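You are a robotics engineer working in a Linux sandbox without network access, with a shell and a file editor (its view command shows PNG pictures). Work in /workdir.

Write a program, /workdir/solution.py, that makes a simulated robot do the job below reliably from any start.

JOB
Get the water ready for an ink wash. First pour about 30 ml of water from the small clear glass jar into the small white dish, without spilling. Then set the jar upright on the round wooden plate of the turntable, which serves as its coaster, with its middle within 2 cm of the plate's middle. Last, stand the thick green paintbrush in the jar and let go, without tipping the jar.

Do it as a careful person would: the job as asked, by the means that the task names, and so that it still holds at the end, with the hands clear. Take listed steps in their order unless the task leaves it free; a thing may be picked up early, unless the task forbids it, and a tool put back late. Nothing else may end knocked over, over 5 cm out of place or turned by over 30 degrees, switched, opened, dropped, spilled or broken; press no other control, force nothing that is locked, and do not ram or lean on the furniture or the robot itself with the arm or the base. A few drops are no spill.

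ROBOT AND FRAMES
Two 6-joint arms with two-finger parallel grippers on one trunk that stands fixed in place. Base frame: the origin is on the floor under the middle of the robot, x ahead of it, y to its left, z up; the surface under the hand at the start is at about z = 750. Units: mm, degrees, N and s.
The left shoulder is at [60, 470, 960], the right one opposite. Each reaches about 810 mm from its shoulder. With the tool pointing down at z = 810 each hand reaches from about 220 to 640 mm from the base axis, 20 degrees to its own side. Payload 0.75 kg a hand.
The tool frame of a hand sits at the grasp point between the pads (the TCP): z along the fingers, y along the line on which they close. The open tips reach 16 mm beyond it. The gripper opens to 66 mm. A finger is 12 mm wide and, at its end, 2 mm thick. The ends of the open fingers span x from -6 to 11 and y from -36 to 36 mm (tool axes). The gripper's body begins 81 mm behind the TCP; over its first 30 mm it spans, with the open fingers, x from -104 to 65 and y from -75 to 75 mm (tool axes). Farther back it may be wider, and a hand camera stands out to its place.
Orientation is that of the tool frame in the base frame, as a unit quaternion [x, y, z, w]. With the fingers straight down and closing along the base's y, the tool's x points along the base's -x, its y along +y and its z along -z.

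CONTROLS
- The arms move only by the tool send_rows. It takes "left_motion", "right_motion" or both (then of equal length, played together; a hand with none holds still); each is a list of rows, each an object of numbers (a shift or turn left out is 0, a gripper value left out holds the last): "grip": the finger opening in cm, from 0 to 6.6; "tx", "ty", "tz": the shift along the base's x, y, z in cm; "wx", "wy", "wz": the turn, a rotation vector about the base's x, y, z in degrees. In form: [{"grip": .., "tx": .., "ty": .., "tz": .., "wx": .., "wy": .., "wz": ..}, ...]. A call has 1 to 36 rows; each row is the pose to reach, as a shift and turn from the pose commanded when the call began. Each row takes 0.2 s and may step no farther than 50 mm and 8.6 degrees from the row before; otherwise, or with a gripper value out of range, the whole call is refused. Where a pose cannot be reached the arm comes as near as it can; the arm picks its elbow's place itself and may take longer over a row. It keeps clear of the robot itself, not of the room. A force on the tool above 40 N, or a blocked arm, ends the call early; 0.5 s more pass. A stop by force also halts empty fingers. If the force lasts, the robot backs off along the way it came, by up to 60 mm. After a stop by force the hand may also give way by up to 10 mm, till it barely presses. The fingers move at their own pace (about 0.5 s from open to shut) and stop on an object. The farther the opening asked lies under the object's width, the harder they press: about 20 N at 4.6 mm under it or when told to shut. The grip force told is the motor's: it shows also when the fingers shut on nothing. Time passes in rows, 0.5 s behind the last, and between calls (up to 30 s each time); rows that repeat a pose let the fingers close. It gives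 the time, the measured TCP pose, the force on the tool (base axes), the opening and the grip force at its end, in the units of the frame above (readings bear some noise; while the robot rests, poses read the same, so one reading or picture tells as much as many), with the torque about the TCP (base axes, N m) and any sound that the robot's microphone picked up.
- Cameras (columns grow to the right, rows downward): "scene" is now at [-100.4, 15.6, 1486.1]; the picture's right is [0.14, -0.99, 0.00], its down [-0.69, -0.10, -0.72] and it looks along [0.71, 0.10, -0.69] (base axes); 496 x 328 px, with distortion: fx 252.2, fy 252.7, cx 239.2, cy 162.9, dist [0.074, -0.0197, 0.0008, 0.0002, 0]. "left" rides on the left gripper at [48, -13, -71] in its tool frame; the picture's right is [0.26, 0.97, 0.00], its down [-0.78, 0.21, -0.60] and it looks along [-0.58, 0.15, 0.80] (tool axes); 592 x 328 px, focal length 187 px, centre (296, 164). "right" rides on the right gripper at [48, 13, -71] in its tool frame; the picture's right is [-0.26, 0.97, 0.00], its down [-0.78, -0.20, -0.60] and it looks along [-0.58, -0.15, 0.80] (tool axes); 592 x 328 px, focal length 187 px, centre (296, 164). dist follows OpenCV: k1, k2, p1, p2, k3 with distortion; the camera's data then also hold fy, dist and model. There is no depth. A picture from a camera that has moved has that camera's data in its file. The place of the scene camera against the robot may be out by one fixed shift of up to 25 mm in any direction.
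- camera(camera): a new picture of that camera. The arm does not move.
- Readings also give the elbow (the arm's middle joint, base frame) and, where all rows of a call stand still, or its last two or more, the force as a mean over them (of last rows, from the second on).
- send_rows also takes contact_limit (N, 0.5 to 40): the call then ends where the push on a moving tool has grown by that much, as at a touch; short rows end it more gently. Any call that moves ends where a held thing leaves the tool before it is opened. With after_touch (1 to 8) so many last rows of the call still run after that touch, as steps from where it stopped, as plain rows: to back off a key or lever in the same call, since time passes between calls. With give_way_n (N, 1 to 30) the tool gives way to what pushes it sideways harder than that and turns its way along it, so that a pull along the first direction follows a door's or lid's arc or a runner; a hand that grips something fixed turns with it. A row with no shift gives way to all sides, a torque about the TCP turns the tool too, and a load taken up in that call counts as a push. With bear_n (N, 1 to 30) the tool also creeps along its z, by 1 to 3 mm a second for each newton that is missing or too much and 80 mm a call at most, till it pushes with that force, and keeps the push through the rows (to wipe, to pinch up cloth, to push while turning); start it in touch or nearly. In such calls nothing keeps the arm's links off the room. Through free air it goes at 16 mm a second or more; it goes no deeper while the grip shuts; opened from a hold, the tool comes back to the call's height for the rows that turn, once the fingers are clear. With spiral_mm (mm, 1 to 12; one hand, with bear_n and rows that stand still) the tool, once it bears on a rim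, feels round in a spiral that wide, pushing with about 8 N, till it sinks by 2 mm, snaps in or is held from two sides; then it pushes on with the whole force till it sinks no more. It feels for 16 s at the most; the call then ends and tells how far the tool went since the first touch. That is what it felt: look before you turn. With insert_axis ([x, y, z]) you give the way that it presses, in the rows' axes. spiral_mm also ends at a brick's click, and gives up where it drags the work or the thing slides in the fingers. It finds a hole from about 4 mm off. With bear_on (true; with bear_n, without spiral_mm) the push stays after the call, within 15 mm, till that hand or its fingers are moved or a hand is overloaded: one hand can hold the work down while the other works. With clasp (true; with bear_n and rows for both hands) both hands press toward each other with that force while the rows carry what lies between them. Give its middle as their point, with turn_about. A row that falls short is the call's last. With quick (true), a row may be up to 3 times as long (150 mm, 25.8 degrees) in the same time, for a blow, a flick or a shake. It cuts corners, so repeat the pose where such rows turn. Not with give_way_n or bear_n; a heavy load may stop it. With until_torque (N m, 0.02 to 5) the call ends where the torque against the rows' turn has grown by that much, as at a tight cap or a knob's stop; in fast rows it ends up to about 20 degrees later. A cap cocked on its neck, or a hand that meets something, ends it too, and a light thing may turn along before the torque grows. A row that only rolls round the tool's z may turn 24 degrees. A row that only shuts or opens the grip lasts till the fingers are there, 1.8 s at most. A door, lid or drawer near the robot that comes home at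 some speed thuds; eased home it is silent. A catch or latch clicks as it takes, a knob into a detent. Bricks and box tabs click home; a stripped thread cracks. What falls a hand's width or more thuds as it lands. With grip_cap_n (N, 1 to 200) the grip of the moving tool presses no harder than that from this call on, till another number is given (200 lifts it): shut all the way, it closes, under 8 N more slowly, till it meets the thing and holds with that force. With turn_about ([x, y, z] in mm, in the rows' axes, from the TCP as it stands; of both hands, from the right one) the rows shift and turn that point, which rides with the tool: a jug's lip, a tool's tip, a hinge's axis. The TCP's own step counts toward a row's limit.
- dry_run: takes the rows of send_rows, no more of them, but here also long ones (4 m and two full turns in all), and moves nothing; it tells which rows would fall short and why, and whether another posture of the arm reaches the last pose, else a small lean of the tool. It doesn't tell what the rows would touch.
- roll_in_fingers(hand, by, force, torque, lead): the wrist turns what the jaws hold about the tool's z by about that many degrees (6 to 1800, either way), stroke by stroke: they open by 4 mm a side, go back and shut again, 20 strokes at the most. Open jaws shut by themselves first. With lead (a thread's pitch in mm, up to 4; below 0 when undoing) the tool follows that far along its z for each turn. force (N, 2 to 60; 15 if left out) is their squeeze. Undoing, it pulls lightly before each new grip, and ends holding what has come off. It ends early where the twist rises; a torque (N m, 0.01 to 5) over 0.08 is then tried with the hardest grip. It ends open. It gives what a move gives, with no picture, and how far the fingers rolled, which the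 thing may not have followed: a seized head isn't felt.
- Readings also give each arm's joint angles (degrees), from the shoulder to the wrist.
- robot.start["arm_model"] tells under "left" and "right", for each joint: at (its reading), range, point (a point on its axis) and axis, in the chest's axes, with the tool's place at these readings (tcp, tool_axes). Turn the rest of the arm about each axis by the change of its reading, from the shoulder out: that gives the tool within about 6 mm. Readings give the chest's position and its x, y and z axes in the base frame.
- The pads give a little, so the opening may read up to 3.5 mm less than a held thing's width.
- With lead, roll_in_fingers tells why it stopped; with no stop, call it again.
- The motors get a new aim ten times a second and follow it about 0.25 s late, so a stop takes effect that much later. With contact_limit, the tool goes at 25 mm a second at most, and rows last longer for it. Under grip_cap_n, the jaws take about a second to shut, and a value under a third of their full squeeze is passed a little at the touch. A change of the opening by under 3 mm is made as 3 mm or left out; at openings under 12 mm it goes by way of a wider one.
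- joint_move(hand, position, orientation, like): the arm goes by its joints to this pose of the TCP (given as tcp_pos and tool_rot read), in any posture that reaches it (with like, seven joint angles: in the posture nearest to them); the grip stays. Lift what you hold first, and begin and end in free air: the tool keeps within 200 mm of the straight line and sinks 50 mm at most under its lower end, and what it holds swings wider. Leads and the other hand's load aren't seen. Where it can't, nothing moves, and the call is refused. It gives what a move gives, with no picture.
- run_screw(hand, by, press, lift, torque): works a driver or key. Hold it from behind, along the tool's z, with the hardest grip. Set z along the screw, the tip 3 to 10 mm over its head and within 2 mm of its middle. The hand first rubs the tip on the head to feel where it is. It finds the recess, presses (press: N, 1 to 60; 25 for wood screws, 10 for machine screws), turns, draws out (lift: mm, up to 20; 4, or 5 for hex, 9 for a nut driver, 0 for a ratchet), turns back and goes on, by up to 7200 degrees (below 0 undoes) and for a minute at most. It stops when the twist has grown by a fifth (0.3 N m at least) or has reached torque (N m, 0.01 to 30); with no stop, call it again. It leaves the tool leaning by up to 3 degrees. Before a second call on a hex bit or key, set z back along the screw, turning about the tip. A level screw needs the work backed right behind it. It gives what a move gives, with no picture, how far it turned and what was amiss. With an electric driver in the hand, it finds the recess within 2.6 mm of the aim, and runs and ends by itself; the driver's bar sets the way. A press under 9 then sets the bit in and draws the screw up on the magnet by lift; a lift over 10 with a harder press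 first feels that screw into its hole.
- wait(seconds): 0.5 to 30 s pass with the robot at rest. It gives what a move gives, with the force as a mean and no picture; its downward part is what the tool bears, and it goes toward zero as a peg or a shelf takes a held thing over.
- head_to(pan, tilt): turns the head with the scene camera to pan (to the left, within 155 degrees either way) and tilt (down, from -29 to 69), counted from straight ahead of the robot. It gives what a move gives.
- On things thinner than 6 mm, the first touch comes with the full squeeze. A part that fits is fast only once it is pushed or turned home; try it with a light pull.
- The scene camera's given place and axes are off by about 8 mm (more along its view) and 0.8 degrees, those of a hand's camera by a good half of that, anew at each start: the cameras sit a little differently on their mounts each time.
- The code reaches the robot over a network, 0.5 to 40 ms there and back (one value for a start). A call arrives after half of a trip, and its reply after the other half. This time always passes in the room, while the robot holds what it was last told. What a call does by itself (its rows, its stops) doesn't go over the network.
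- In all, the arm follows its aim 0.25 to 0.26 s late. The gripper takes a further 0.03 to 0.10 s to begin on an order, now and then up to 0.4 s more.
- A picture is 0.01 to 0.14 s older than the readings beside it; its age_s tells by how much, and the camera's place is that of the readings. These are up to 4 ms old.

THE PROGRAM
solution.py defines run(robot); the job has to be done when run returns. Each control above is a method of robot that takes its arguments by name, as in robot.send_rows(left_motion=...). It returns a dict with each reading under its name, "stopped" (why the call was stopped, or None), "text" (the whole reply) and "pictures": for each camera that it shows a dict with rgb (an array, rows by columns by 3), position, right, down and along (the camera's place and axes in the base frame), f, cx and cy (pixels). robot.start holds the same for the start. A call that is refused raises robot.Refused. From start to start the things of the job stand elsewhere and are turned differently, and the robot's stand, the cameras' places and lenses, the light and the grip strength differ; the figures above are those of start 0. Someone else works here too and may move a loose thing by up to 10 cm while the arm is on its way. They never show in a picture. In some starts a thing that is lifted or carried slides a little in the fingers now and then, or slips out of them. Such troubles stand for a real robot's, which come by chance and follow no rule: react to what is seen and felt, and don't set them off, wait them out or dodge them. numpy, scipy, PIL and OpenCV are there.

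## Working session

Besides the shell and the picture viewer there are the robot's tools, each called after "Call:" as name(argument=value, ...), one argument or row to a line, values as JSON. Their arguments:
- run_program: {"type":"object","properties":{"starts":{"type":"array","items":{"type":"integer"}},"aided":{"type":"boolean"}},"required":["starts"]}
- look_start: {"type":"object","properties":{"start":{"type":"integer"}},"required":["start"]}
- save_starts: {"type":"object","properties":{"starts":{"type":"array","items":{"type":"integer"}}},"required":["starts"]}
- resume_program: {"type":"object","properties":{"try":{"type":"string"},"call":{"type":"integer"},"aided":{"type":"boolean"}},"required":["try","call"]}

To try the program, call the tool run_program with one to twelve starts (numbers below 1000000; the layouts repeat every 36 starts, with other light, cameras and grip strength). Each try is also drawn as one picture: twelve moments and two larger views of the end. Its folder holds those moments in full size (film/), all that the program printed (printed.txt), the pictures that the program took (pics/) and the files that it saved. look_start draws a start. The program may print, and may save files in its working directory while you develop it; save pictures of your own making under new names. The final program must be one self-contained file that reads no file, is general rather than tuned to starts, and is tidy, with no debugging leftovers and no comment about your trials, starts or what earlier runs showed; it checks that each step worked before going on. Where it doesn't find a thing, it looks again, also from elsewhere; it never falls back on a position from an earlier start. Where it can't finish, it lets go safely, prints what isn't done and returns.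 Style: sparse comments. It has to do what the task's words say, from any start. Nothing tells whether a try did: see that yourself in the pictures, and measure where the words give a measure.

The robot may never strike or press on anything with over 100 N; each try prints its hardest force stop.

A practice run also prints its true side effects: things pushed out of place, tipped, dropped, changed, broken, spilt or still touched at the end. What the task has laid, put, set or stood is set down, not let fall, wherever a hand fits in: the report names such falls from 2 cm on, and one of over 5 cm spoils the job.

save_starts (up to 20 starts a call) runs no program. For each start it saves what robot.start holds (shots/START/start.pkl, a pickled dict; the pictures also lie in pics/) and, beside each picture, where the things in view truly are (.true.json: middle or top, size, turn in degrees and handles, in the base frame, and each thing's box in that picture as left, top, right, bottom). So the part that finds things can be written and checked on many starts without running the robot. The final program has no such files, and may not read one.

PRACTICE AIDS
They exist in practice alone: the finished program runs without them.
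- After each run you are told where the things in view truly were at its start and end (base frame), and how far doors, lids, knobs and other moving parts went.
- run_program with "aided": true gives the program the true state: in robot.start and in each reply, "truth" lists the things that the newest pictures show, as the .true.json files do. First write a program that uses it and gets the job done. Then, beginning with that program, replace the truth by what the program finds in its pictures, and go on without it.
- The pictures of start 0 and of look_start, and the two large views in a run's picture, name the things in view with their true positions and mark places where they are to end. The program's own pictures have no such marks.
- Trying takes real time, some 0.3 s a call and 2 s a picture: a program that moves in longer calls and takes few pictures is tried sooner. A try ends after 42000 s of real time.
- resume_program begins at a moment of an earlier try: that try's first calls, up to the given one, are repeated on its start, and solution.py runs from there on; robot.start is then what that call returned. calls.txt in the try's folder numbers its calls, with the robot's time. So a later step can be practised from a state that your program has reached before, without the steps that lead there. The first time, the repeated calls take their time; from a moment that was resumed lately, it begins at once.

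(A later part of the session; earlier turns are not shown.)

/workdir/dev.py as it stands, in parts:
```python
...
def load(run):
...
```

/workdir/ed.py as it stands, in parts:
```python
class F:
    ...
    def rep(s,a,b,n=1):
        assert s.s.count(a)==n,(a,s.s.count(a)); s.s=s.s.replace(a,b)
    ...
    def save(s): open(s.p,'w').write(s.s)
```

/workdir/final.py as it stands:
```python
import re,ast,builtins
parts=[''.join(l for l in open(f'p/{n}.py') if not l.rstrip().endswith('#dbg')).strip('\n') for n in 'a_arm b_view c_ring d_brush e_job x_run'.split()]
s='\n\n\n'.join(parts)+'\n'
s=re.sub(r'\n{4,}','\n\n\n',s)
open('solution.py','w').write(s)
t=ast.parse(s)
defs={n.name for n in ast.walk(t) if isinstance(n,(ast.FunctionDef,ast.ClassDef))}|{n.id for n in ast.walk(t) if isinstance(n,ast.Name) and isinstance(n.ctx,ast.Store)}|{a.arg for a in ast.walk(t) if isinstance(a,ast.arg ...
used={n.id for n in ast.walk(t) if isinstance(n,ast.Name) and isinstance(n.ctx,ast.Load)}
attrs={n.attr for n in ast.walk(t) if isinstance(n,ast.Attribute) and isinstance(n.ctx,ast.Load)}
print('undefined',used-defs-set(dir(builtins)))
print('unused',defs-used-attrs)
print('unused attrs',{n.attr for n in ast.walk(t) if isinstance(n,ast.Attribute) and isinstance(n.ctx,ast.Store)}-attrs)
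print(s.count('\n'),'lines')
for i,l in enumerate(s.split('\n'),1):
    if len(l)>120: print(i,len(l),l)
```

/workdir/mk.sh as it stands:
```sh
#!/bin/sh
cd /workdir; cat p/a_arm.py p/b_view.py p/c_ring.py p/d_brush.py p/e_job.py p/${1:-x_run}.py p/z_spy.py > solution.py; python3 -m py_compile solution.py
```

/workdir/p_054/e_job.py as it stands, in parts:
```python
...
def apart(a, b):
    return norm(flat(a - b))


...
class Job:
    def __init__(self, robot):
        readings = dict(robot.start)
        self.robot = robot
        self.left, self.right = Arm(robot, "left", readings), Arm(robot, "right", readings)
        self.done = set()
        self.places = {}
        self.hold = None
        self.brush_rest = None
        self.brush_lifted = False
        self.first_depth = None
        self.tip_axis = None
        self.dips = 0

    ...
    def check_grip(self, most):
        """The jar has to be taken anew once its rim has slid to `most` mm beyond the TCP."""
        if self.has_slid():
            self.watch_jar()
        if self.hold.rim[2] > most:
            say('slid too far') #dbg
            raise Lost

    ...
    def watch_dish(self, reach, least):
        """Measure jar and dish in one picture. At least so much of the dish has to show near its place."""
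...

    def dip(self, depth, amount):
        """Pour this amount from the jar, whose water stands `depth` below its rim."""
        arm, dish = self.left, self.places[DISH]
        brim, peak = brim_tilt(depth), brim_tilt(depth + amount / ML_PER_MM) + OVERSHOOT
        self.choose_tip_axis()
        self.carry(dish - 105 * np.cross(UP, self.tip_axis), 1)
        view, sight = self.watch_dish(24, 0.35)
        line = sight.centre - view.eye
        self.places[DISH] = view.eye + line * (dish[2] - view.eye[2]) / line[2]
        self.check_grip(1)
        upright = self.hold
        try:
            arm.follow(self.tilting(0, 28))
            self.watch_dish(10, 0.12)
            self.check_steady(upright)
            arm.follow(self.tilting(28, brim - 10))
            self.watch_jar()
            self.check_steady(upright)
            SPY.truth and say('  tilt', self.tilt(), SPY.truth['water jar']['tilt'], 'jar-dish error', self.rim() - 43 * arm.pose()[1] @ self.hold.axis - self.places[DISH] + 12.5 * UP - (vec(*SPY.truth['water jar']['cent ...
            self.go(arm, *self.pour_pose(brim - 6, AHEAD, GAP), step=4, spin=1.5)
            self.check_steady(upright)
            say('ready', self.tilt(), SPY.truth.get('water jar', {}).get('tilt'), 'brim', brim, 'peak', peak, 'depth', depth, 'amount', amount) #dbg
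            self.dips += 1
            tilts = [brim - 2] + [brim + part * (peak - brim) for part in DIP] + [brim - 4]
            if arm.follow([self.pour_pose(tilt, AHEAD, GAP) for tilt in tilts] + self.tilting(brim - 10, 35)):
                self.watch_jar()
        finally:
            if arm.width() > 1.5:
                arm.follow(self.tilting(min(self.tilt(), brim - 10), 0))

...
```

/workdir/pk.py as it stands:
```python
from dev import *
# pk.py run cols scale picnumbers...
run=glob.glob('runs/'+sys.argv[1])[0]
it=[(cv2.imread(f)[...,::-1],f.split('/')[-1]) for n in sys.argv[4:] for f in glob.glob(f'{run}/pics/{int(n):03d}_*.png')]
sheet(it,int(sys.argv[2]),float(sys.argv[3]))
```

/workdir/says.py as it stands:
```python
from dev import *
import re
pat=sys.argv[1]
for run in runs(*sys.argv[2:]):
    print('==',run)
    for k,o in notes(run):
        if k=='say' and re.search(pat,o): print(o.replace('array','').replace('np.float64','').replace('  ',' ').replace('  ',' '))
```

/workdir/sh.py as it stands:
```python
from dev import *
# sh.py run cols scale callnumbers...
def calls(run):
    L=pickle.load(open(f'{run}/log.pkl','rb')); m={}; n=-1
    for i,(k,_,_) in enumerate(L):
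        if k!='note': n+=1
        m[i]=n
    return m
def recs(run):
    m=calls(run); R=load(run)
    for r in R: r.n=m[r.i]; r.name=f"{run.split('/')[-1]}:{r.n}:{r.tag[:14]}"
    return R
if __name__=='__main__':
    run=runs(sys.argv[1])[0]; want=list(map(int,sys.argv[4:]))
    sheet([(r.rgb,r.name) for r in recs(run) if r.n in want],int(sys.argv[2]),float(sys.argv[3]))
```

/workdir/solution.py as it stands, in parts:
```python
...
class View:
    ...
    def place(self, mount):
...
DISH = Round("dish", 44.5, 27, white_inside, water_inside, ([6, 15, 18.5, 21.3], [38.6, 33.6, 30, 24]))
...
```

View /workdir/v/a.png

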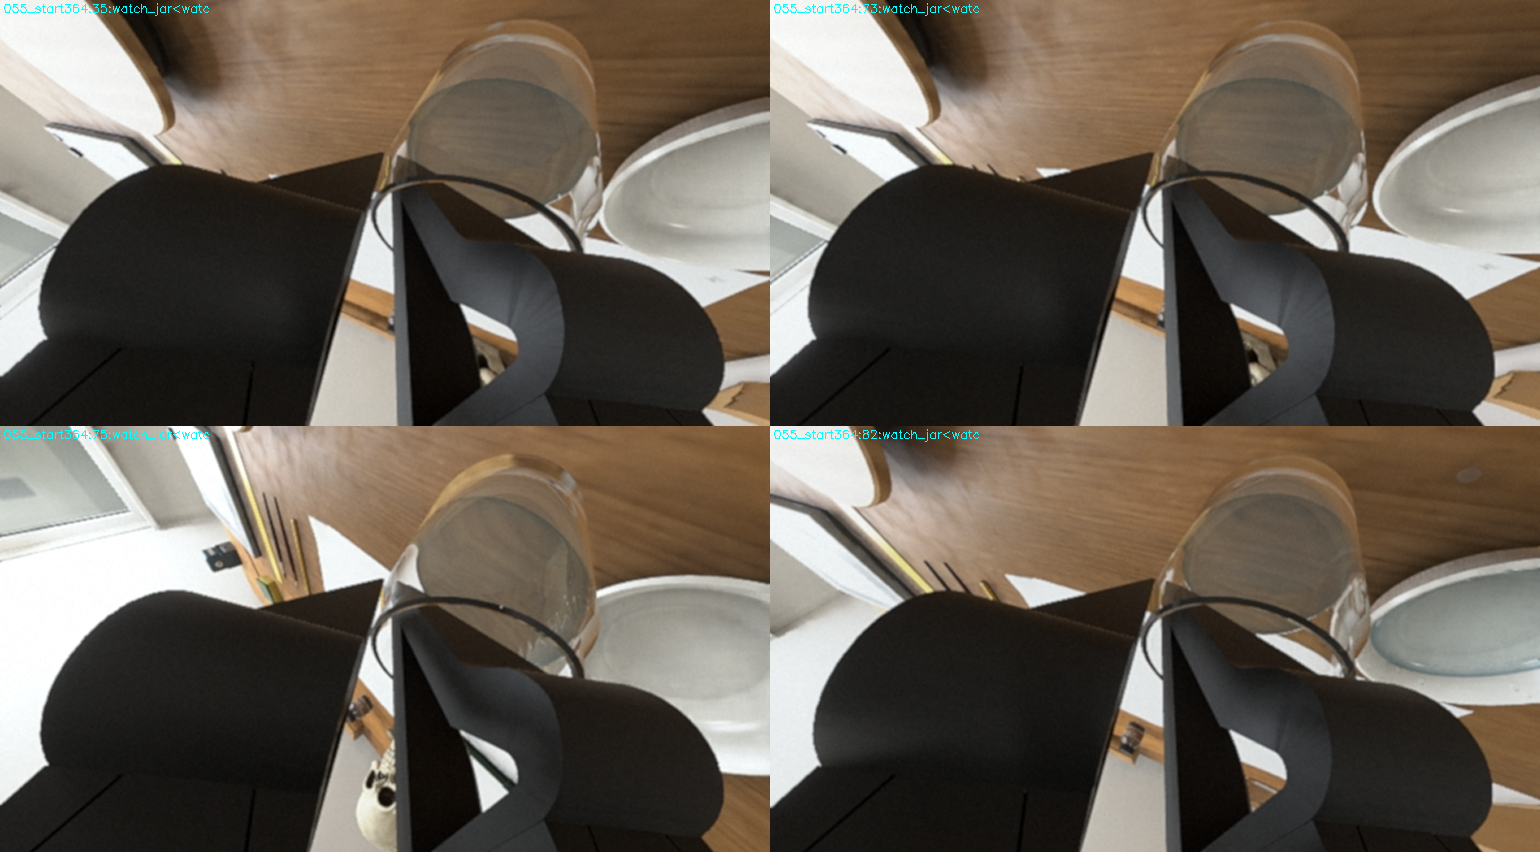

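```bash
cd /workdir && PYTHONPATH=. python3 - <<'E'
from ed import F
f=F('p/e_job.py')
f.rep('''    def dip(self, depth, amount):
''','''    def aim_at_dish(self):
        """Correct the dish's place. Against white paper it shows faintly; then a new look has to find it unmoved."""
        dish = self.places[DISH]
        view, sight = self.watch_dish(24, 0.15)
        if sight.seen > 0.35:
            line = sight.centre - view.eye
            self.places[DISH] = view.eye + line * (dish[2] - view.eye[2]) / line[2]
        elif self.faint_dish is None or apart(self.faint_dish, dish) > 20:
            self.faint_dish = dish
            raise Lost

    def dip(self, depth, amount):
''')
f.rep('''        view, sight = self.watch_dish(24, 0.35)
        line = sight.centre - view.eye
        self.places[DISH] = view.eye + line * (dish[2] - view.eye[2]) / line[2]
        self.check_grip(1)
''','''        self.aim_at_dish()
        self.check_grip(1)
''')
f.rep('''        self.tip_axis = None
''','''        self.faint_dish = None
        self.tip_axis = None
''')
f.save()
E
python3 final.py; ./mk.sh; sed -i 's/if sight.seen > 0.35:/if sight.seen > 1.35:/' solution.py; grep -c "seen > 1.35" solution.py
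```

```text
undefined set()
unused {None, 'run', '_', '__init__'}
unused attrs set()
1258 lines
1
```

Call:
run_program(
  starts=[364,4,32,19],
  aided=true,
)

```text
start 364: the program ran to its end; ended at 312 s after 216 calls; force stops 0; side effects: none; picture: runs/056_start364/film.png
truly, at the start (base frame, mm): water jar middle [360.0, 80.0, 794.0], turned -39.0 degrees; mixing dish middle [578.0, 336.0, 765.0], turned -92.0 degrees; turntable top [470.0, -100.0, 795.0], turned -90.0 degrees; ink brush middle [470.0, -250.0, 756.0], turned -90.0 degrees; turntable plate middle [470.0, -100.0, 788.0], turned to -0.0 degrees (shut 0.0, open 360.0)
truly, at the end (base frame, mm): water jar middle [467.0, -100.0, 839.0], turned -49.0 degrees; mixing dish middle [578.0, 336.0, 765.0], turned -92.0 degrees; turntable top [470.0, -100.0, 795.0], turned -87.0 degrees; ink brush middle [471.0, -81.0, 880.0], turned -88.0 degrees; turntable plate middle [470.0, -100.0, 788.0], turned to 2.7 degrees (shut 0.0, open 360.0)
truly, parts that move: turntable plate turns from 0 (shut) to 360 (open) degrees: -0 at the start, -1.5 to 2.7 on the way, 2.7 at the end
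recover 35 ['pour', 'dip', 'aim_at_dish']
The dish holds about 29 ml.
   STOP 159 stopped in row 13 (right hand): the held thing left the tool; the commanded pose is now the measured one
recover 159 ['place_brush', 'go']

start 4: the program ran to its end; ended at 275 s after 184 calls; force stops 0; side effects: none; picture: runs/056_start4/film.png
truly, at the start (base frame, mm): water jar middle [360.0, 80.0, 794.0], turned -39.0 degrees; mixing dish middle [578.0, 336.0, 765.0], turned -92.0 degrees; turntable top [470.0, -100.0, 795.0], turned -90.0 degrees; ink brush middle [470.0, -250.0, 756.0], turned -90.0 degrees; turntable plate middle [470.0, -100.0, 788.0], turned to -0.0 degrees (shut 0.0, open 360.0)
truly, at the end (base frame, mm): water jar middle [470.0, -100.0, 839.0], turned -47.0 degrees; mixing dish middle [578.0, 336.0, 765.0], turned -92.0 degrees; turntable top [470.0, -100.0, 795.0], turned -92.0 degrees; ink brush middle [474.0, -82.0, 880.0], turned -85.0 degrees
truly, parts that move: turntable plate turns from 0 (shut) to 360 (open) degrees: -0 at the start, -1.8 to 1.6 on the way, -1.8 at the end
recover 36 ['pour', 'dip', 'aim_at_dish']
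The dish holds about 33 ml.

start 32: the program ran to its end; ended at 284 s after 190 calls; force stops 0; side effects: none; picture: runs/056_start32/film.png
truly, at the start (base frame, mm): water jar middle [436.0, 77.0, 794.0], turned 100.0 degrees; mixing dish middle [574.0, 304.0, 765.0], turned 38.0 degrees; turntable top [470.0, -150.0, 795.0], turned -90.0 degrees; ink brush middle [470.0, -300.0, 756.0], turned -90.0 degrees; turntable plate middle [470.0, -150.0, 788.0], turned to -0.0 degrees (shut 0.0, open 360.0)
truly, at the end (base frame, mm): water jar middle [469.0, -150.0, 839.0], turned 83.0 degrees; mixing dish middle [574.0, 304.0, 765.0], turned 38.0 degrees; turntable top [470.0, -150.0, 795.0], turned -88.0 degrees; ink brush middle [476.0, -133.0, 880.0], turned -84.0 degrees; turntable plate middle [470.0, -150.0, 788.0], turned to 1.8 degrees (shut 0.0, open 360.0)
truly, parts that move: turntable plate turns from 0 (shut) to 360 (open) degrees: -0 at the start, -0 to 2 on the way, 1.8 at the end
recover 34 ['pour', 'dip', 'aim_at_dish']
recover 89 ['pour', 'put_on_plate', 'carry']
The dish holds about 32 ml.

start 19: the program ran to its end; ended at 324 s after 230 calls; force stops 2, the hardest at 40 N; side effects: none; picture: runs/056_start19/film.png
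truly, at the start (base frame, mm): water jar middle [582.0, 249.0, 794.0], turned 117.0 degrees; mixing dish middle [545.0, 396.0, 765.0], turned 152.0 degrees; turntable top [520.0, -50.0, 795.0], turned -90.0 degrees; ink brush middle [520.0, -200.0, 756.0], turned -90.0 degrees; turntable plate middle [520.0, -50.0, 788.0], turned to -0.0 degrees (shut 0.0, open 360.0)
truly, at the end (base frame, mm): water jar middle [520.0, -48.0, 839.0], turned 91.0 degrees; mixing dish middle [545.0, 397.0, 765.0], turned 152.0 degrees; turntable top [520.0, -50.0, 795.0], turned -95.0 degrees; ink brush middle [520.0, -29.0, 880.0], turned -90.0 degrees
truly, parts that move: turntable plate turns from 0 (shut) to 360 (open) degrees: -0 at the start, -5.3 to 0.3 on the way, -5.3 at the end
recover 34 ['pour', 'dip', 'aim_at_dish']
   STOP 100 stopped in row 4 (left hand): the force on the tool passed its limit at 40 N (the readings are from after the stop); the commanded pose is now the measured one
   STOP 102 stopped in row 2 (left hand): the force on the tool passed its limit at 40 N (the readings are from after the stop); the commanded pose is now the measured one
The dish holds about 33 ml.
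```

```bash
cd /workdir && cp final_054.py solution.py; python3 says.py '\] dish|jar-dish|GAUGE' 056 | cut -c1-110
```

```text
== runs/056_start4
[36] dish 0.59 [ 0.6 -5.3 2.2]
[71] dish 0.59 [-7.1 1.1 1.4]
[73] dish 0.66 [-7.1 3.5 0. ]
[75] tilt 44.58 45 jar-dish error [-2.2 3.2 -3.1] [ 9.7 -2.4 0. ]
[80] dish 0.62 [-6.6 0.7 2.2]
[102] GAUGE 0.99 11.04 32.52
== runs/056_start19
[34] dish 0.97 [ 3.1 -4.1 2.7]
[74] dish 0.98 [ 6.5 -2.8 2.9]
[76] dish 0.62 [ 7.3 -4.3 4.3]
[78] tilt 44.85 45 jar-dish error [ 9.3 -2.5 3.4] [ 9.9 -1.3 0. ]
[83] dish 0.86 [ 6.5 -2.7 4.9]
[107] GAUGE 0.99 11.03 32.55
== runs/056_start32
[34] dish 0.60 [ 0.6 -10.3 2.7]
[72] dish 0.63 [-4.3 -3.3 3.9]
[74] dish 0.44 [-3.3 -1.4 2.4]
[76] tilt 44.83 45 jar-dish error [ 0.4 -1. -1.1] [ 9.5 -3.1 0. ]
[81] dish 0.54 [-3.8 -3.9 3.7]
[101] GAUGE 0.99 11.29 31.52
== runs/056_start364
[35] dish 0.24 [-12.6 -21. 24.8]
[70] dish 0.50 [-0.2 0.5 2.6]
[72] dish 0.36 [ 4.9 5.2 -12. ]
[74] tilt 44.39 44 jar-dish error [ 2.3 4.2 -0.1] [ 9.7 -2.5 0. ]
[79] dish 0.59 [-2.4 -0.5 5.6]
[101] GAUGE 0.98 11.95 28.89
```

```bash
cd /workdir && python3 - <<'E'
from sh import *
run='runs/056_start19'
L=pickle.load(open(run+'/log.pkl','rb')); n=-1
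for k,a,o in L:
    if k=='note': continue
    n+=1
    t=o.get('truth') or []; t=t.get('things',t) if isinstance(t,dict) else t
    j=[(x['centre'],x.get('tilt')) for x in t if x['name']=='water jar']
    if 91<=n<=105 and k=='send_rows': print(n,a['tag'][:24],o['left_tcp_pos'],o['left_contact_force'],o['left_gripper_width'],o['left_joint angles'][1::2],bool(o['stopped']),j)
E
```

```text
92 go<carry [471.8, 93.0, 898.7] [-1.9, 1.6, -12.8] 3.8 [32.4, 78.2, 52.7] False [([486.0, 114.0, 851.0], 1)]
93 go<carry [469.7, -33.8, 894.5] [-26.5, 26.6, -6.3] 3.8 [58.0, 31.3, 73.2] False [([488.0, -13.0, 843.0], 0)]
95 touch_down<set_down [472.2, -36.6, 890.7] [10.0, -8.7, 1.8] 3.8 [58.7, 30.8, 72.4] False [([491.0, -16.0, 842.0], 1)]
96 touch_down<set_down [472.1, -36.8, 889.5] [1.8, -1.6, 1.7] 3.8 [58.7, 31.0, 72.1] False [([492.0, -17.0, 841.0], 2)]
97 touch_down<set_down [473.3, -37.7, 889.5] [2.4, -2.6, 2.6] 3.8 [58.8, 31.0, 71.7] False [([493.0, -18.0, 841.0], 2)]
98 touch_down<set_down [473.6, -38.4, 888.9] [-4.0, 3.8, 3.5] 3.8 [58.8, 31.1, 71.3] False [([493.0, -19.0, 840.0], 2)]
99 release<set_down [474.3, -38.5, 884.5] [12.2, -9.9, 5.3] 27.8 [58.9, 31.7, 70.5] False [([494.0, -20.0, 839.0], 0)]
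100 release<set_down [473.0, -28.1, 905.6] [-25.7, 26.9, -3.9] 27.8 [55.9, 33.6, 72.6] True [([494.0, -20.0, 839.0], 0)]
101 release<set_down [472.8, -13.4, 938.9] [5.2, -6.5, -5.3] 27.8 [52.9, 32.8, 77.4] False [([494.0, -20.0, 839.0], 0)]
102 search<gauge_dish [473.9, -7.7, 946.1] [-23.6, 21.7, -7.3] 51.4 [50.6, 35.9, 76.0] True [([494.0, -20.0, 839.0], 0)]
104 search<gauge_dish [369.1, 250.3, 1018.5] [12.1, -9.7, 3.3] 65.9 [-6.6, 107.4, 61.9] False [([494.0, -20.0, 839.0], 0)]
```

```bash
cd /workdir && python3 final.py && cp solution.py final_057.py && rm -rf p_057 && cp -r p p_057 && md5sum solution.py; grep -c "say(\|SPY\|dbg\|truth" solution.py; grep -n "seen > .*\.35" solution.py
```

```text
undefined set()
unused {'_', None, 'run', '__init__'}
unused attrs set()
1258 lines
b43be64d6b39f0a166c380ccd7524ce7  solution.py
0
932:        if sight.seen > 0.35:
```

Call:
run_program(
  starts=[372,373,374,375,376,377,378,379,380,381,382,383],
)

```text
start 372: the program ran to its end; ended at 180 s after 119 calls; force stops 0; side effects: none; picture: runs/057_start372/film.png
truly, at the start (base frame, mm): water jar middle [467.0, 70.0, 794.0], turned -104.0 degrees; mixing dish middle [372.0, 345.0, 765.0], turned 67.0 degrees; turntable top [420.0, -100.0, 795.0], turned -90.0 degrees; ink brush middle [420.0, -250.0, 756.0], turned -90.0 degrees; turntable plate middle [420.0, -100.0, 788.0], turned to -0.0 degrees (shut 0.0, open 360.0); drawing pen middle [747.0, 326.0, 756.0], turned -173.0 degrees; drawing sheet middle [750.0, 196.0, 750.0], its own corners [[602.0, 401.0, 750.0], [600.0, -9.0, 758.0], [898.0, -10.0, 754.0], [898.0, 410.0, 754.0]], 100% lying open
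truly, at the end (base frame, mm): water jar middle [415.0, -93.0, 839.0], turned -117.0 degrees; mixing dish middle [372.0, 345.0, 765.0], turned 67.0 degrees; turntable top [420.0, -100.0, 795.0], turned -90.0 degrees; ink brush middle [421.0, -76.0, 880.0], turned -16.0 degrees; turntable plate middle [420.0, -100.0, 788.0], turned to 0.1 degrees (shut 0.0, open 360.0)
truly, parts that move: turntable plate turns from 0 (shut) to 360 (open) degrees: -0 at the start, -0 to 0.1 on the way, 0.1 at the end
The dish holds about 33 ml.

start 373: the program ran to its end; ended at 219 s after 150 calls; force stops 0; side effects: none; picture: runs/057_start373/film.png
truly, at the start (base frame, mm): water jar middle [577.0, 110.0, 794.0], turned -26.0 degrees; mixing dish middle [401.0, 268.0, 765.0], turned 89.0 degrees; turntable top [470.0, -100.0, 795.0], turned -90.0 degrees; ink brush middle [470.0, -250.0, 756.0], turned -90.0 degrees; turntable plate middle [470.0, -100.0, 788.0], turned to -0.0 degrees (shut 0.0, open 360.0)
truly, at the end (base frame, mm): water jar middle [475.0, -99.0, 839.0], turned -61.0 degrees; mixing dish middle [401.0, 268.0, 765.0], turned 89.0 degrees; turntable top [470.0, -100.0, 795.0], turned -100.0 degrees; ink brush middle [482.0, -82.0, 880.0], turned -60.0 degrees
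truly, parts that move: turntable plate turns from 0 (shut) to 360 (open) degrees: -0 at the start, -10.4 to 0.3 on the way, -10.4 at the end
The dish holds about 32 ml.

start 374: the program ran to its end; ended at 175 s after 117 calls; force stops 0; side effects: none; picture: runs/057_start374/film.png
truly, at the start (base frame, mm): water jar middle [411.0, 146.0, 794.0], turned -116.0 degrees; mixing dish middle [359.0, 347.0, 765.0], turned -19.0 degrees; turntable top [420.0, -50.0, 795.0], turned -90.0 degrees; ink brush middle [420.0, -200.0, 756.0], turned -90.0 degrees; turntable plate middle [420.0, -50.0, 788.0], turned to -0.0 degrees (shut 0.0, open 360.0)
truly, at the end (base frame, mm): water jar middle [420.0, -48.0, 839.0], turned -127.0 degrees; mixing dish middle [359.0, 347.0, 765.0], turned -19.0 degrees; turntable top [420.0, -50.0, 795.0], turned -85.0 degrees; ink brush middle [420.0, -30.0, 880.0], turned -60.0 degrees
truly, parts that move: turntable plate turns from 0 (shut) to 360 (open) degrees: -0 at the start, -0 to 4.9 on the way, 4.9 at the end
The dish holds about 30 ml.

start 375: the program ran to its end; ended at 310 s after 218 calls; force stops 0; side effects: none; picture: runs/057_start375/film.png
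truly, at the start (base frame, mm): water jar middle [402.0, 96.0, 794.0], turned -1.0 degrees; mixing dish middle [547.0, 302.0, 765.0], turned -78.0 degrees; turntable top [470.0, -150.0, 795.0], turned -90.0 degrees; ink brush middle [470.0, -300.0, 756.0], turned -90.0 degrees; turntable plate middle [470.0, -150.0, 788.0], turned to -0.0 degrees (shut 0.0, open 360.0)
truly, at the end (base frame, mm): water jar middle [470.0, -151.0, 839.0], turned -12.0 degrees; mixing dish middle [547.0, 302.0, 765.0], turned -78.0 degrees; turntable top [470.0, -150.0, 795.0], turned -171.0 degrees; ink brush middle [478.0, -134.0, 880.0], turned -81.0 degrees; turntable plate middle [470.0, -150.0, 788.0], turned to -81.3 degrees (shut 0.0, open 360.0)
truly, parts that move: turntable plate turns from 0 (shut) to 360 (open) degrees: -0 at the start, -91.7 to -0 on the way, -81.3 at the end
The dish holds about 29 ml.

start 376: the program ran to its end; ended at 218 s after 145 calls; force stops 0; side effects: none; picture: runs/057_start376/film.png
truly, at the start (base frame, mm): water jar middle [559.0, 96.0, 794.0], turned 149.0 degrees; mixing dish middle [423.0, 292.0, 765.0], turned -47.0 degrees; turntable top [470.0, -100.0, 795.0], turned -90.0 degrees; ink brush middle [470.0, -250.0, 756.0], turned -90.0 degrees; turntable plate middle [470.0, -100.0, 788.0], turned to -0.0 degrees (shut 0.0, open 360.0)
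truly, at the end (base frame, mm): water jar middle [470.0, -98.0, 839.0], turned 126.0 degrees; mixing dish middle [423.0, 292.0, 765.0], turned -47.0 degrees; turntable top [470.0, -100.0, 795.0], turned -81.0 degrees; ink brush middle [479.0, -83.0, 880.0], turned -35.0 degrees; turntable plate middle [470.0, -100.0, 788.0], turned to 9.0 degrees (shut 0.0, open 360.0)
truly, parts that move: turntable plate turns from 0 (shut) to 360 (open) degrees: -0 at the start, -0.3 to 9.1 on the way, 9 at the end
The dish holds about 29 ml.

start 377: the program ran to its end; ended at 167 s after 110 calls; force stops 0; side effects: none; picture: runs/057_start377/film.png
truly, at the start (base frame, mm): water jar middle [377.0, 104.0, 794.0], turned -3.0 degrees; mixing dish middle [487.0, 263.0, 765.0], turned -43.0 degrees; turntable top [470.0, -50.0, 795.0], turned -90.0 degrees; ink brush middle [470.0, -200.0, 756.0], turned -90.0 degrees; turntable plate middle [470.0, -50.0, 788.0], turned to -0.0 degrees (shut 0.0, open 360.0)
truly, at the end (base frame, mm): water jar middle [459.0, -48.0, 839.0], turned -7.0 degrees; mixing dish middle [487.0, 263.0, 765.0], turned -43.0 degrees; ink brush middle [459.0, -30.0, 880.0], turned -62.0 degrees
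truly, parts that move: turntable plate turns from 0 (shut) to 360 (open) degrees: -0 at the start, -0 to 3.7 on the way, 3.7 at the end
The dish holds about 31 ml.

start 378: the program ran to its end; ended at 214 s after 144 calls; force stops 0; side effects: none; picture: runs/057_start378/film.png
truly, at the start (base frame, mm): water jar middle [519.0, 156.0, 794.0], turned -64.0 degrees; mixing dish middle [534.0, 320.0, 765.0], turned 173.0 degrees; turntable top [520.0, -50.0, 795.0], turned -90.0 degrees; ink brush middle [520.0, -200.0, 756.0], turned -90.0 degrees; turntable plate middle [520.0, -50.0, 788.0], turned to -0.0 degrees (shut 0.0, open 360.0)
truly, at the end (base frame, mm): water jar middle [522.0, -51.0, 839.0], turned -86.0 degrees; mixing dish middle [535.0, 322.0, 765.0], turned 172.0 degrees; turntable top [520.0, -50.0, 795.0], turned -99.0 degrees; ink brush middle [527.0, -33.0, 880.0], turned -72.0 degrees
truly, parts that move: turntable plate turns from 0 (shut) to 360 (open) degrees: -0 at the start, -9 to -0 on the way, -9 at the end
The dish holds about 29 ml.

start 379: the program ran to its end; ended at 206 s after 135 calls; force stops 1, the hardest at 40 N; side effects: none; picture: runs/057_start379/film.png
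truly, at the start (base frame, mm): water jar middle [582.0, 249.0, 794.0], turned 117.0 degrees; mixing dish middle [545.0, 396.0, 765.0], turned 152.0 degrees; turntable top [520.0, -50.0, 795.0], turned -90.0 degrees; ink brush middle [520.0, -200.0, 756.0], turned -90.0 degrees; turntable plate middle [520.0, -50.0, 788.0], turned to -0.0 degrees (shut 0.0, open 360.0)
truly, at the end (base frame, mm): water jar middle [517.0, -53.0, 839.0], turned 82.0 degrees; mixing dish middle [545.0, 396.0, 765.0], turned 152.0 degrees; turntable top [520.0, -50.0, 795.0], turned -91.0 degrees; ink brush middle [525.0, -36.0, 880.0], turned -37.0 degrees
truly, parts that move: turntable plate turns from 0 (shut) to 360 (open) degrees: -0 at the start, -1.1 to -0 on the way, -0.9 at the end
The dish holds about 30 ml.

start 380: the program ran to its end; ended at 205 s after 136 calls; force stops 0; side effects: none; picture: runs/057_start380/film.png
truly, at the start (base frame, mm): water jar middle [488.0, 59.0, 794.0], turned 81.0 degrees; mixing dish middle [525.0, 208.0, 765.0], turned -70.0 degrees; turntable top [470.0, -150.0, 795.0], turned -90.0 degrees; ink brush middle [470.0, -300.0, 756.0], turned -90.0 degrees; turntable plate middle [470.0, -150.0, 788.0], turned to -0.0 degrees (shut 0.0, open 360.0)
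truly, at the end (base frame, mm): water jar middle [471.0, -152.0, 839.0], turned 62.0 degrees; mixing dish middle [525.0, 208.0, 765.0], turned -70.0 degrees; turntable top [470.0, -150.0, 795.0], turned -88.0 degrees; ink brush middle [478.0, -135.0, 880.0], turned -62.0 degrees; turntable plate middle [470.0, -150.0, 788.0], turned to 1.9 degrees (shut 0.0, open 360.0)
truly, parts that move: turntable plate turns from 0 (shut) to 360 (open) degrees: -0 at the start, -0 to 2.3 on the way, 1.9 at the end
The dish holds about 30 ml.

start 381: the program ran to its end; ended at 210 s after 139 calls; force stops 0; side effects: none; picture: runs/057_start381/film.png
truly, at the start (base frame, mm): water jar middle [551.0, 87.0, 794.0], turned 38.0 degrees; mixing dish middle [551.0, 234.0, 765.0], turned -173.0 degrees; turntable top [470.0, -100.0, 795.0], turned -90.0 degrees; ink brush middle [470.0, -250.0, 756.0], turned -90.0 degrees; turntable plate middle [470.0, -100.0, 788.0], turned to -0.0 degrees (shut 0.0, open 360.0)
truly, at the end (base frame, mm): water jar middle [469.0, -100.0, 839.0], turned 19.0 degrees; mixing dish middle [551.0, 234.0, 765.0], turned -173.0 degrees; turntable top [470.0, -100.0, 795.0], turned -87.0 degrees; ink brush middle [477.0, -83.0, 880.0], turned -47.0 degrees; turntable plate middle [470.0, -100.0, 788.0], turned to 3.1 degrees (shut 0.0, open 360.0)
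truly, parts that move: turntable plate turns from 0 (shut) to 360 (open) degrees: -0 at the start, -0 to 3.1 on the way, 3.1 at the end
The dish holds about 30 ml.

start 382: the program ran to its end; ended at 224 s after 148 calls; force stops 0; side effects: none; picture: runs/057_start382/film.png
truly, at the start (base frame, mm): water jar middle [444.0, 154.0, 794.0], turned 165.0 degrees; mixing dish middle [455.0, 290.0, 765.0], turned 9.0 degrees; turntable top [470.0, -150.0, 795.0], turned -90.0 degrees; ink brush middle [470.0, -300.0, 756.0], turned -90.0 degrees; turntable plate middle [470.0, -150.0, 788.0], turned to -0.0 degrees (shut 0.0, open 360.0)
truly, at the end (base frame, mm): water jar middle [469.0, -152.0, 839.0], turned 138.0 degrees; mixing dish middle [455.0, 290.0, 765.0], turned 9.0 degrees; turntable top [470.0, -150.0, 795.0], turned -94.0 degrees; ink brush middle [473.0, -134.0, 880.0], turned -80.0 degrees; turntable plate middle [470.0, -150.0, 788.0], turned to -4.0 degrees (shut 0.0, open 360.0)
truly, parts that move: turntable plate turns from 0 (shut) to 360 (open) degrees: -0 at the start, -4.1 to -0 on the way, -4 at the end
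The dish holds about 33 ml.

start 383: the program ran to its end; ended at 215 s after 145 calls; force stops 0; side effects: none; picture: runs/057_start383/film.png
truly, at the start (base frame, mm): water jar middle [496.0, 102.0, 794.0], turned -28.0 degrees; mixing dish middle [550.0, 289.0, 765.0], turned -49.0 degrees; turntable top [520.0, -100.0, 795.0], turned -90.0 degrees; ink brush middle [520.0, -250.0, 756.0], turned -90.0 degrees; turntable plate middle [520.0, -100.0, 788.0], turned to -0.0 degrees (shut 0.0, open 360.0)
truly, at the end (base frame, mm): water jar middle [523.0, -100.0, 839.0], turned -46.0 degrees; mixing dish middle [550.0, 289.0, 765.0], turned -49.0 degrees; turntable top [520.0, -100.0, 795.0], turned -94.0 degrees; ink brush middle [526.0, -82.0, 880.0], turned -84.0 degrees
truly, parts that move: turntable plate turns from 0 (shut) to 360 (open) degrees: -0 at the start, -4.5 to 0.4 on the way, -4.5 at the end
The dish holds about 30 ml.
```

```bash
cd /workdir && for s in 375; do ls runs/057_start$s/pics/*.png | sed 's/.*\///; s/.png//; s/_left/L/; s/_right/R/' | tr '\n' ' '; echo; done; awk '{printf "%s:%s%s ", $1,$2,($4=="camera"?"C":"")} END{print ""}' runs/057_start375/calls.txt | cut -c300-1900
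```

```text
000L 000R 000_scene 003L 006L 008L 011L 013L 016L 018L 021L 023L 026L 028L 031L 033L 035L 038L 040L 043L 045L 049L 051L 054L 056L 059L 061L 064L 077L 079L 084R 087R 089R 092R 094R 097R 099R 102R 104R 106R 112R 116R 124R 127R 129R 131R 134R 136R 138R 141R 143R 145R 155R 157R 160R 162R 164R 166R 171R 188L 190L 192L 195L 197L 200R 202R 204R 210R 212R 228L 231L 235L 237L 247L 250R 
7C 38:62.2 39:66.1 40:66.2C 41:70.1 42:70.2C 43:72.5 44:72.6C 45:75.4 46:75.5C 47:77.5 48:77.6C 49:79.1 50:79.1C 51:80.7 52:82.5 53:82.5C 54:84.1 55:85.2 56:86.5 57:87.6 58:88.8 59:89.9 60:91.2 61:93.2 62:96.2 63:96.2C 64:98.2 65:98.3C 66:99.9 67:102.1 68:104.2 69:104.3C 70:108.1 71:108.2C 72:111.6 73:111.6C 74:115.2 75:115.3C 76:118.9 77:119.0C 78:123.3 79:123.4C 80:128.3 81:128.3C 82:130.2 83:130.2C 84:132.1 85:132.1C 86:134.1 87:134.1C 88:136.4 89:137.3 90:138.9 91:139.8 92:139.9C 93:142.3 94:143.4 95:144.4 96:144.4C 97:146.8 98:148.0 99:149.1 100:150.4 101:152.6 102:154.1 103:154.1C 104:157.4 105:157.5C 106:160.6 107:160.7C 108:163.8 109:163.8C 110:167.2 111:167.3C 112:171.1 113:171.2C 114:176.0 115:176.0C 116:178.0 117:178.1C 118:179.9 119:179.9C 120:181.3 121:181.3C 122:182.7 123:183.8 124:185.0 125:186.1 126:187.3 127:188.6 128:190.8 129:192.3 130:192.4C 131:195.7 132:195.8C 133:198.9 134:199.0C 135:202.3 136:202.3C 137:203.9 138:203.9C 139:204.9 140:204.9C 141:206.0 142:207.4 143:208.1 144:208.8 145:208.9C 146:210.0 147:210.8 148:211.5 149:212.7 150:213.8 151:215.0 152:216.1 153:217.3 154:219.0 155:220.4 156:222.8 157:224.2 158:226.3 159:229.7 160:229.7C 161:232.3 162:232.3C 163:234.3 164:234.3C 165:236.6 166:236.6C 167:239.8 168:239.8C 169:243.7 170:245.3 171:245.3C 172:246.7 173:246.7C 174:247.7 175:247.7C 176:248.6 177:250.0 178:250.7 179:251.5 180:251.5C 181:252.3 182:252.3C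 183:253.5 184:254.4 185:255.4 186:256.5 187:257.6 188:258.8 189:259.9 190:261.1 191:262.8 192:264.2 193:265.1 194:269.7 195:272.4 196:275.8 197:275.8C 198:278.3 199:278.3C 200:279.8 201:280.6
```

View /workdir/runs/057_start375/film.png

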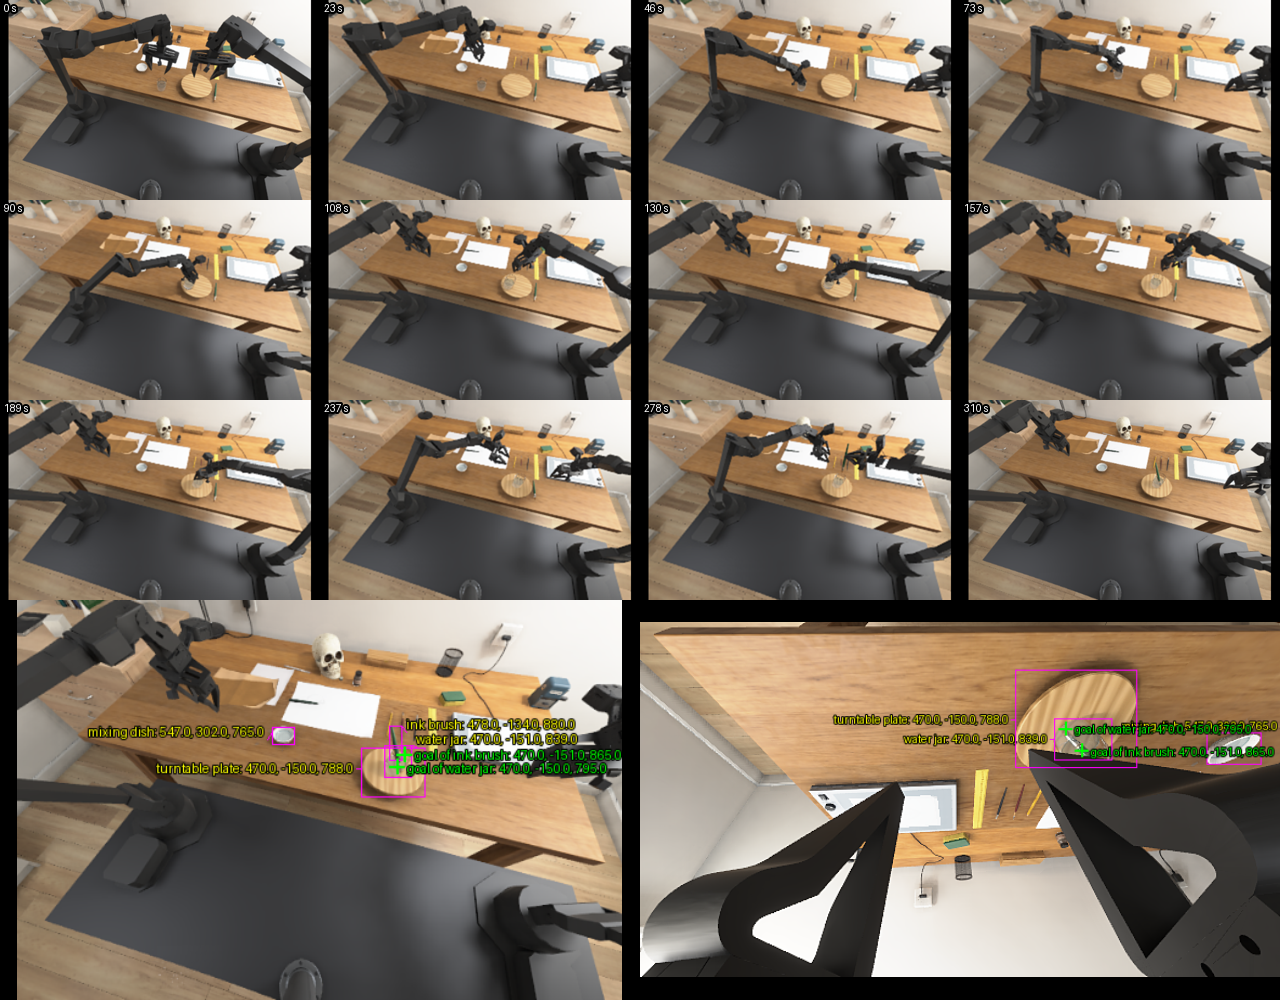

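```bash
cd /workdir && md5sum solution.py final_057.py && ls && rm -f v/a.png && python3 pk.py 057_start375 4 0.62 97 99 102 104 106 112 116 124 141 143 145
```

```text
b43be64d6b39f0a166c380ccd7524ce7  solution.py
b43be64d6b39f0a166c380ccd7524ce7  final_057.py
__pycache__
crop.py
dev.py
ed.py
ex1.py
ex2.py
ex3.py
ex4.py
ex5.py
ex6.py
final.py
final_030.py
final_036.py
final_045.py
final_051.py
final_054.py
final_057.py
lay.py
lib.py
lip.py
mk.sh
mkp.py
mkx.sh
model0.py
mont.py
p
p_017
p_020
p_025
p_029
p_031
p_035
p_037exp
p_038
p_041
p_044
p_046
p_048
p_051
p_054
p_057
pics
pk.py
raw.py
rp.py
runs
says.py
see.py
sh.py
shots
show.py
solution.py
start0
summ.py
t1.py
t10.py
t11.py
t12.py
t13.py
t14.py
t15.py
t16.py
t17.py
t18.py
t19.py
t2.py
t20.py
t21.py
t22.py
t23.py
t24.py
t25.py
t26.py
t27.py
t28.py
t29.py
t3.py
t30.py
t31.py
t32.py
t33.py
t34.py
t35.py
t36.py
t37.py
t38.py
t39.py
t4.py
t40.py
t41.py
t42.py
t43.py
t44.py
t45.py
t46.py
t47.py
t48.py
t49.py
t5.py
t50.py
t51.py
t52.py
t53.py
t54.py
t55.py
t56.py
t57.py
t58.py
t59.py
t6.py
t60.py
t61.py
t62.py
t63.py
t64.py
t65.py
t66.py
t67.py
t68.py
t69.py
t7.py
t70.py
t71.py
t72.py
t73.py
t74.py
t75.py
t76.py
t77.py
t78.py
t79.py
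t8.py
t80.py
t81.py
t82.py
t83.py
t84.py
t85.py
t86.py
t87.py
t88.py
t9.py
v
vA.py
vAB.py
vB.py
vC.py
vD.py
vS.py
vS70.py
vS85.py
var.py
variants.txt
vis.py
wet.py
```

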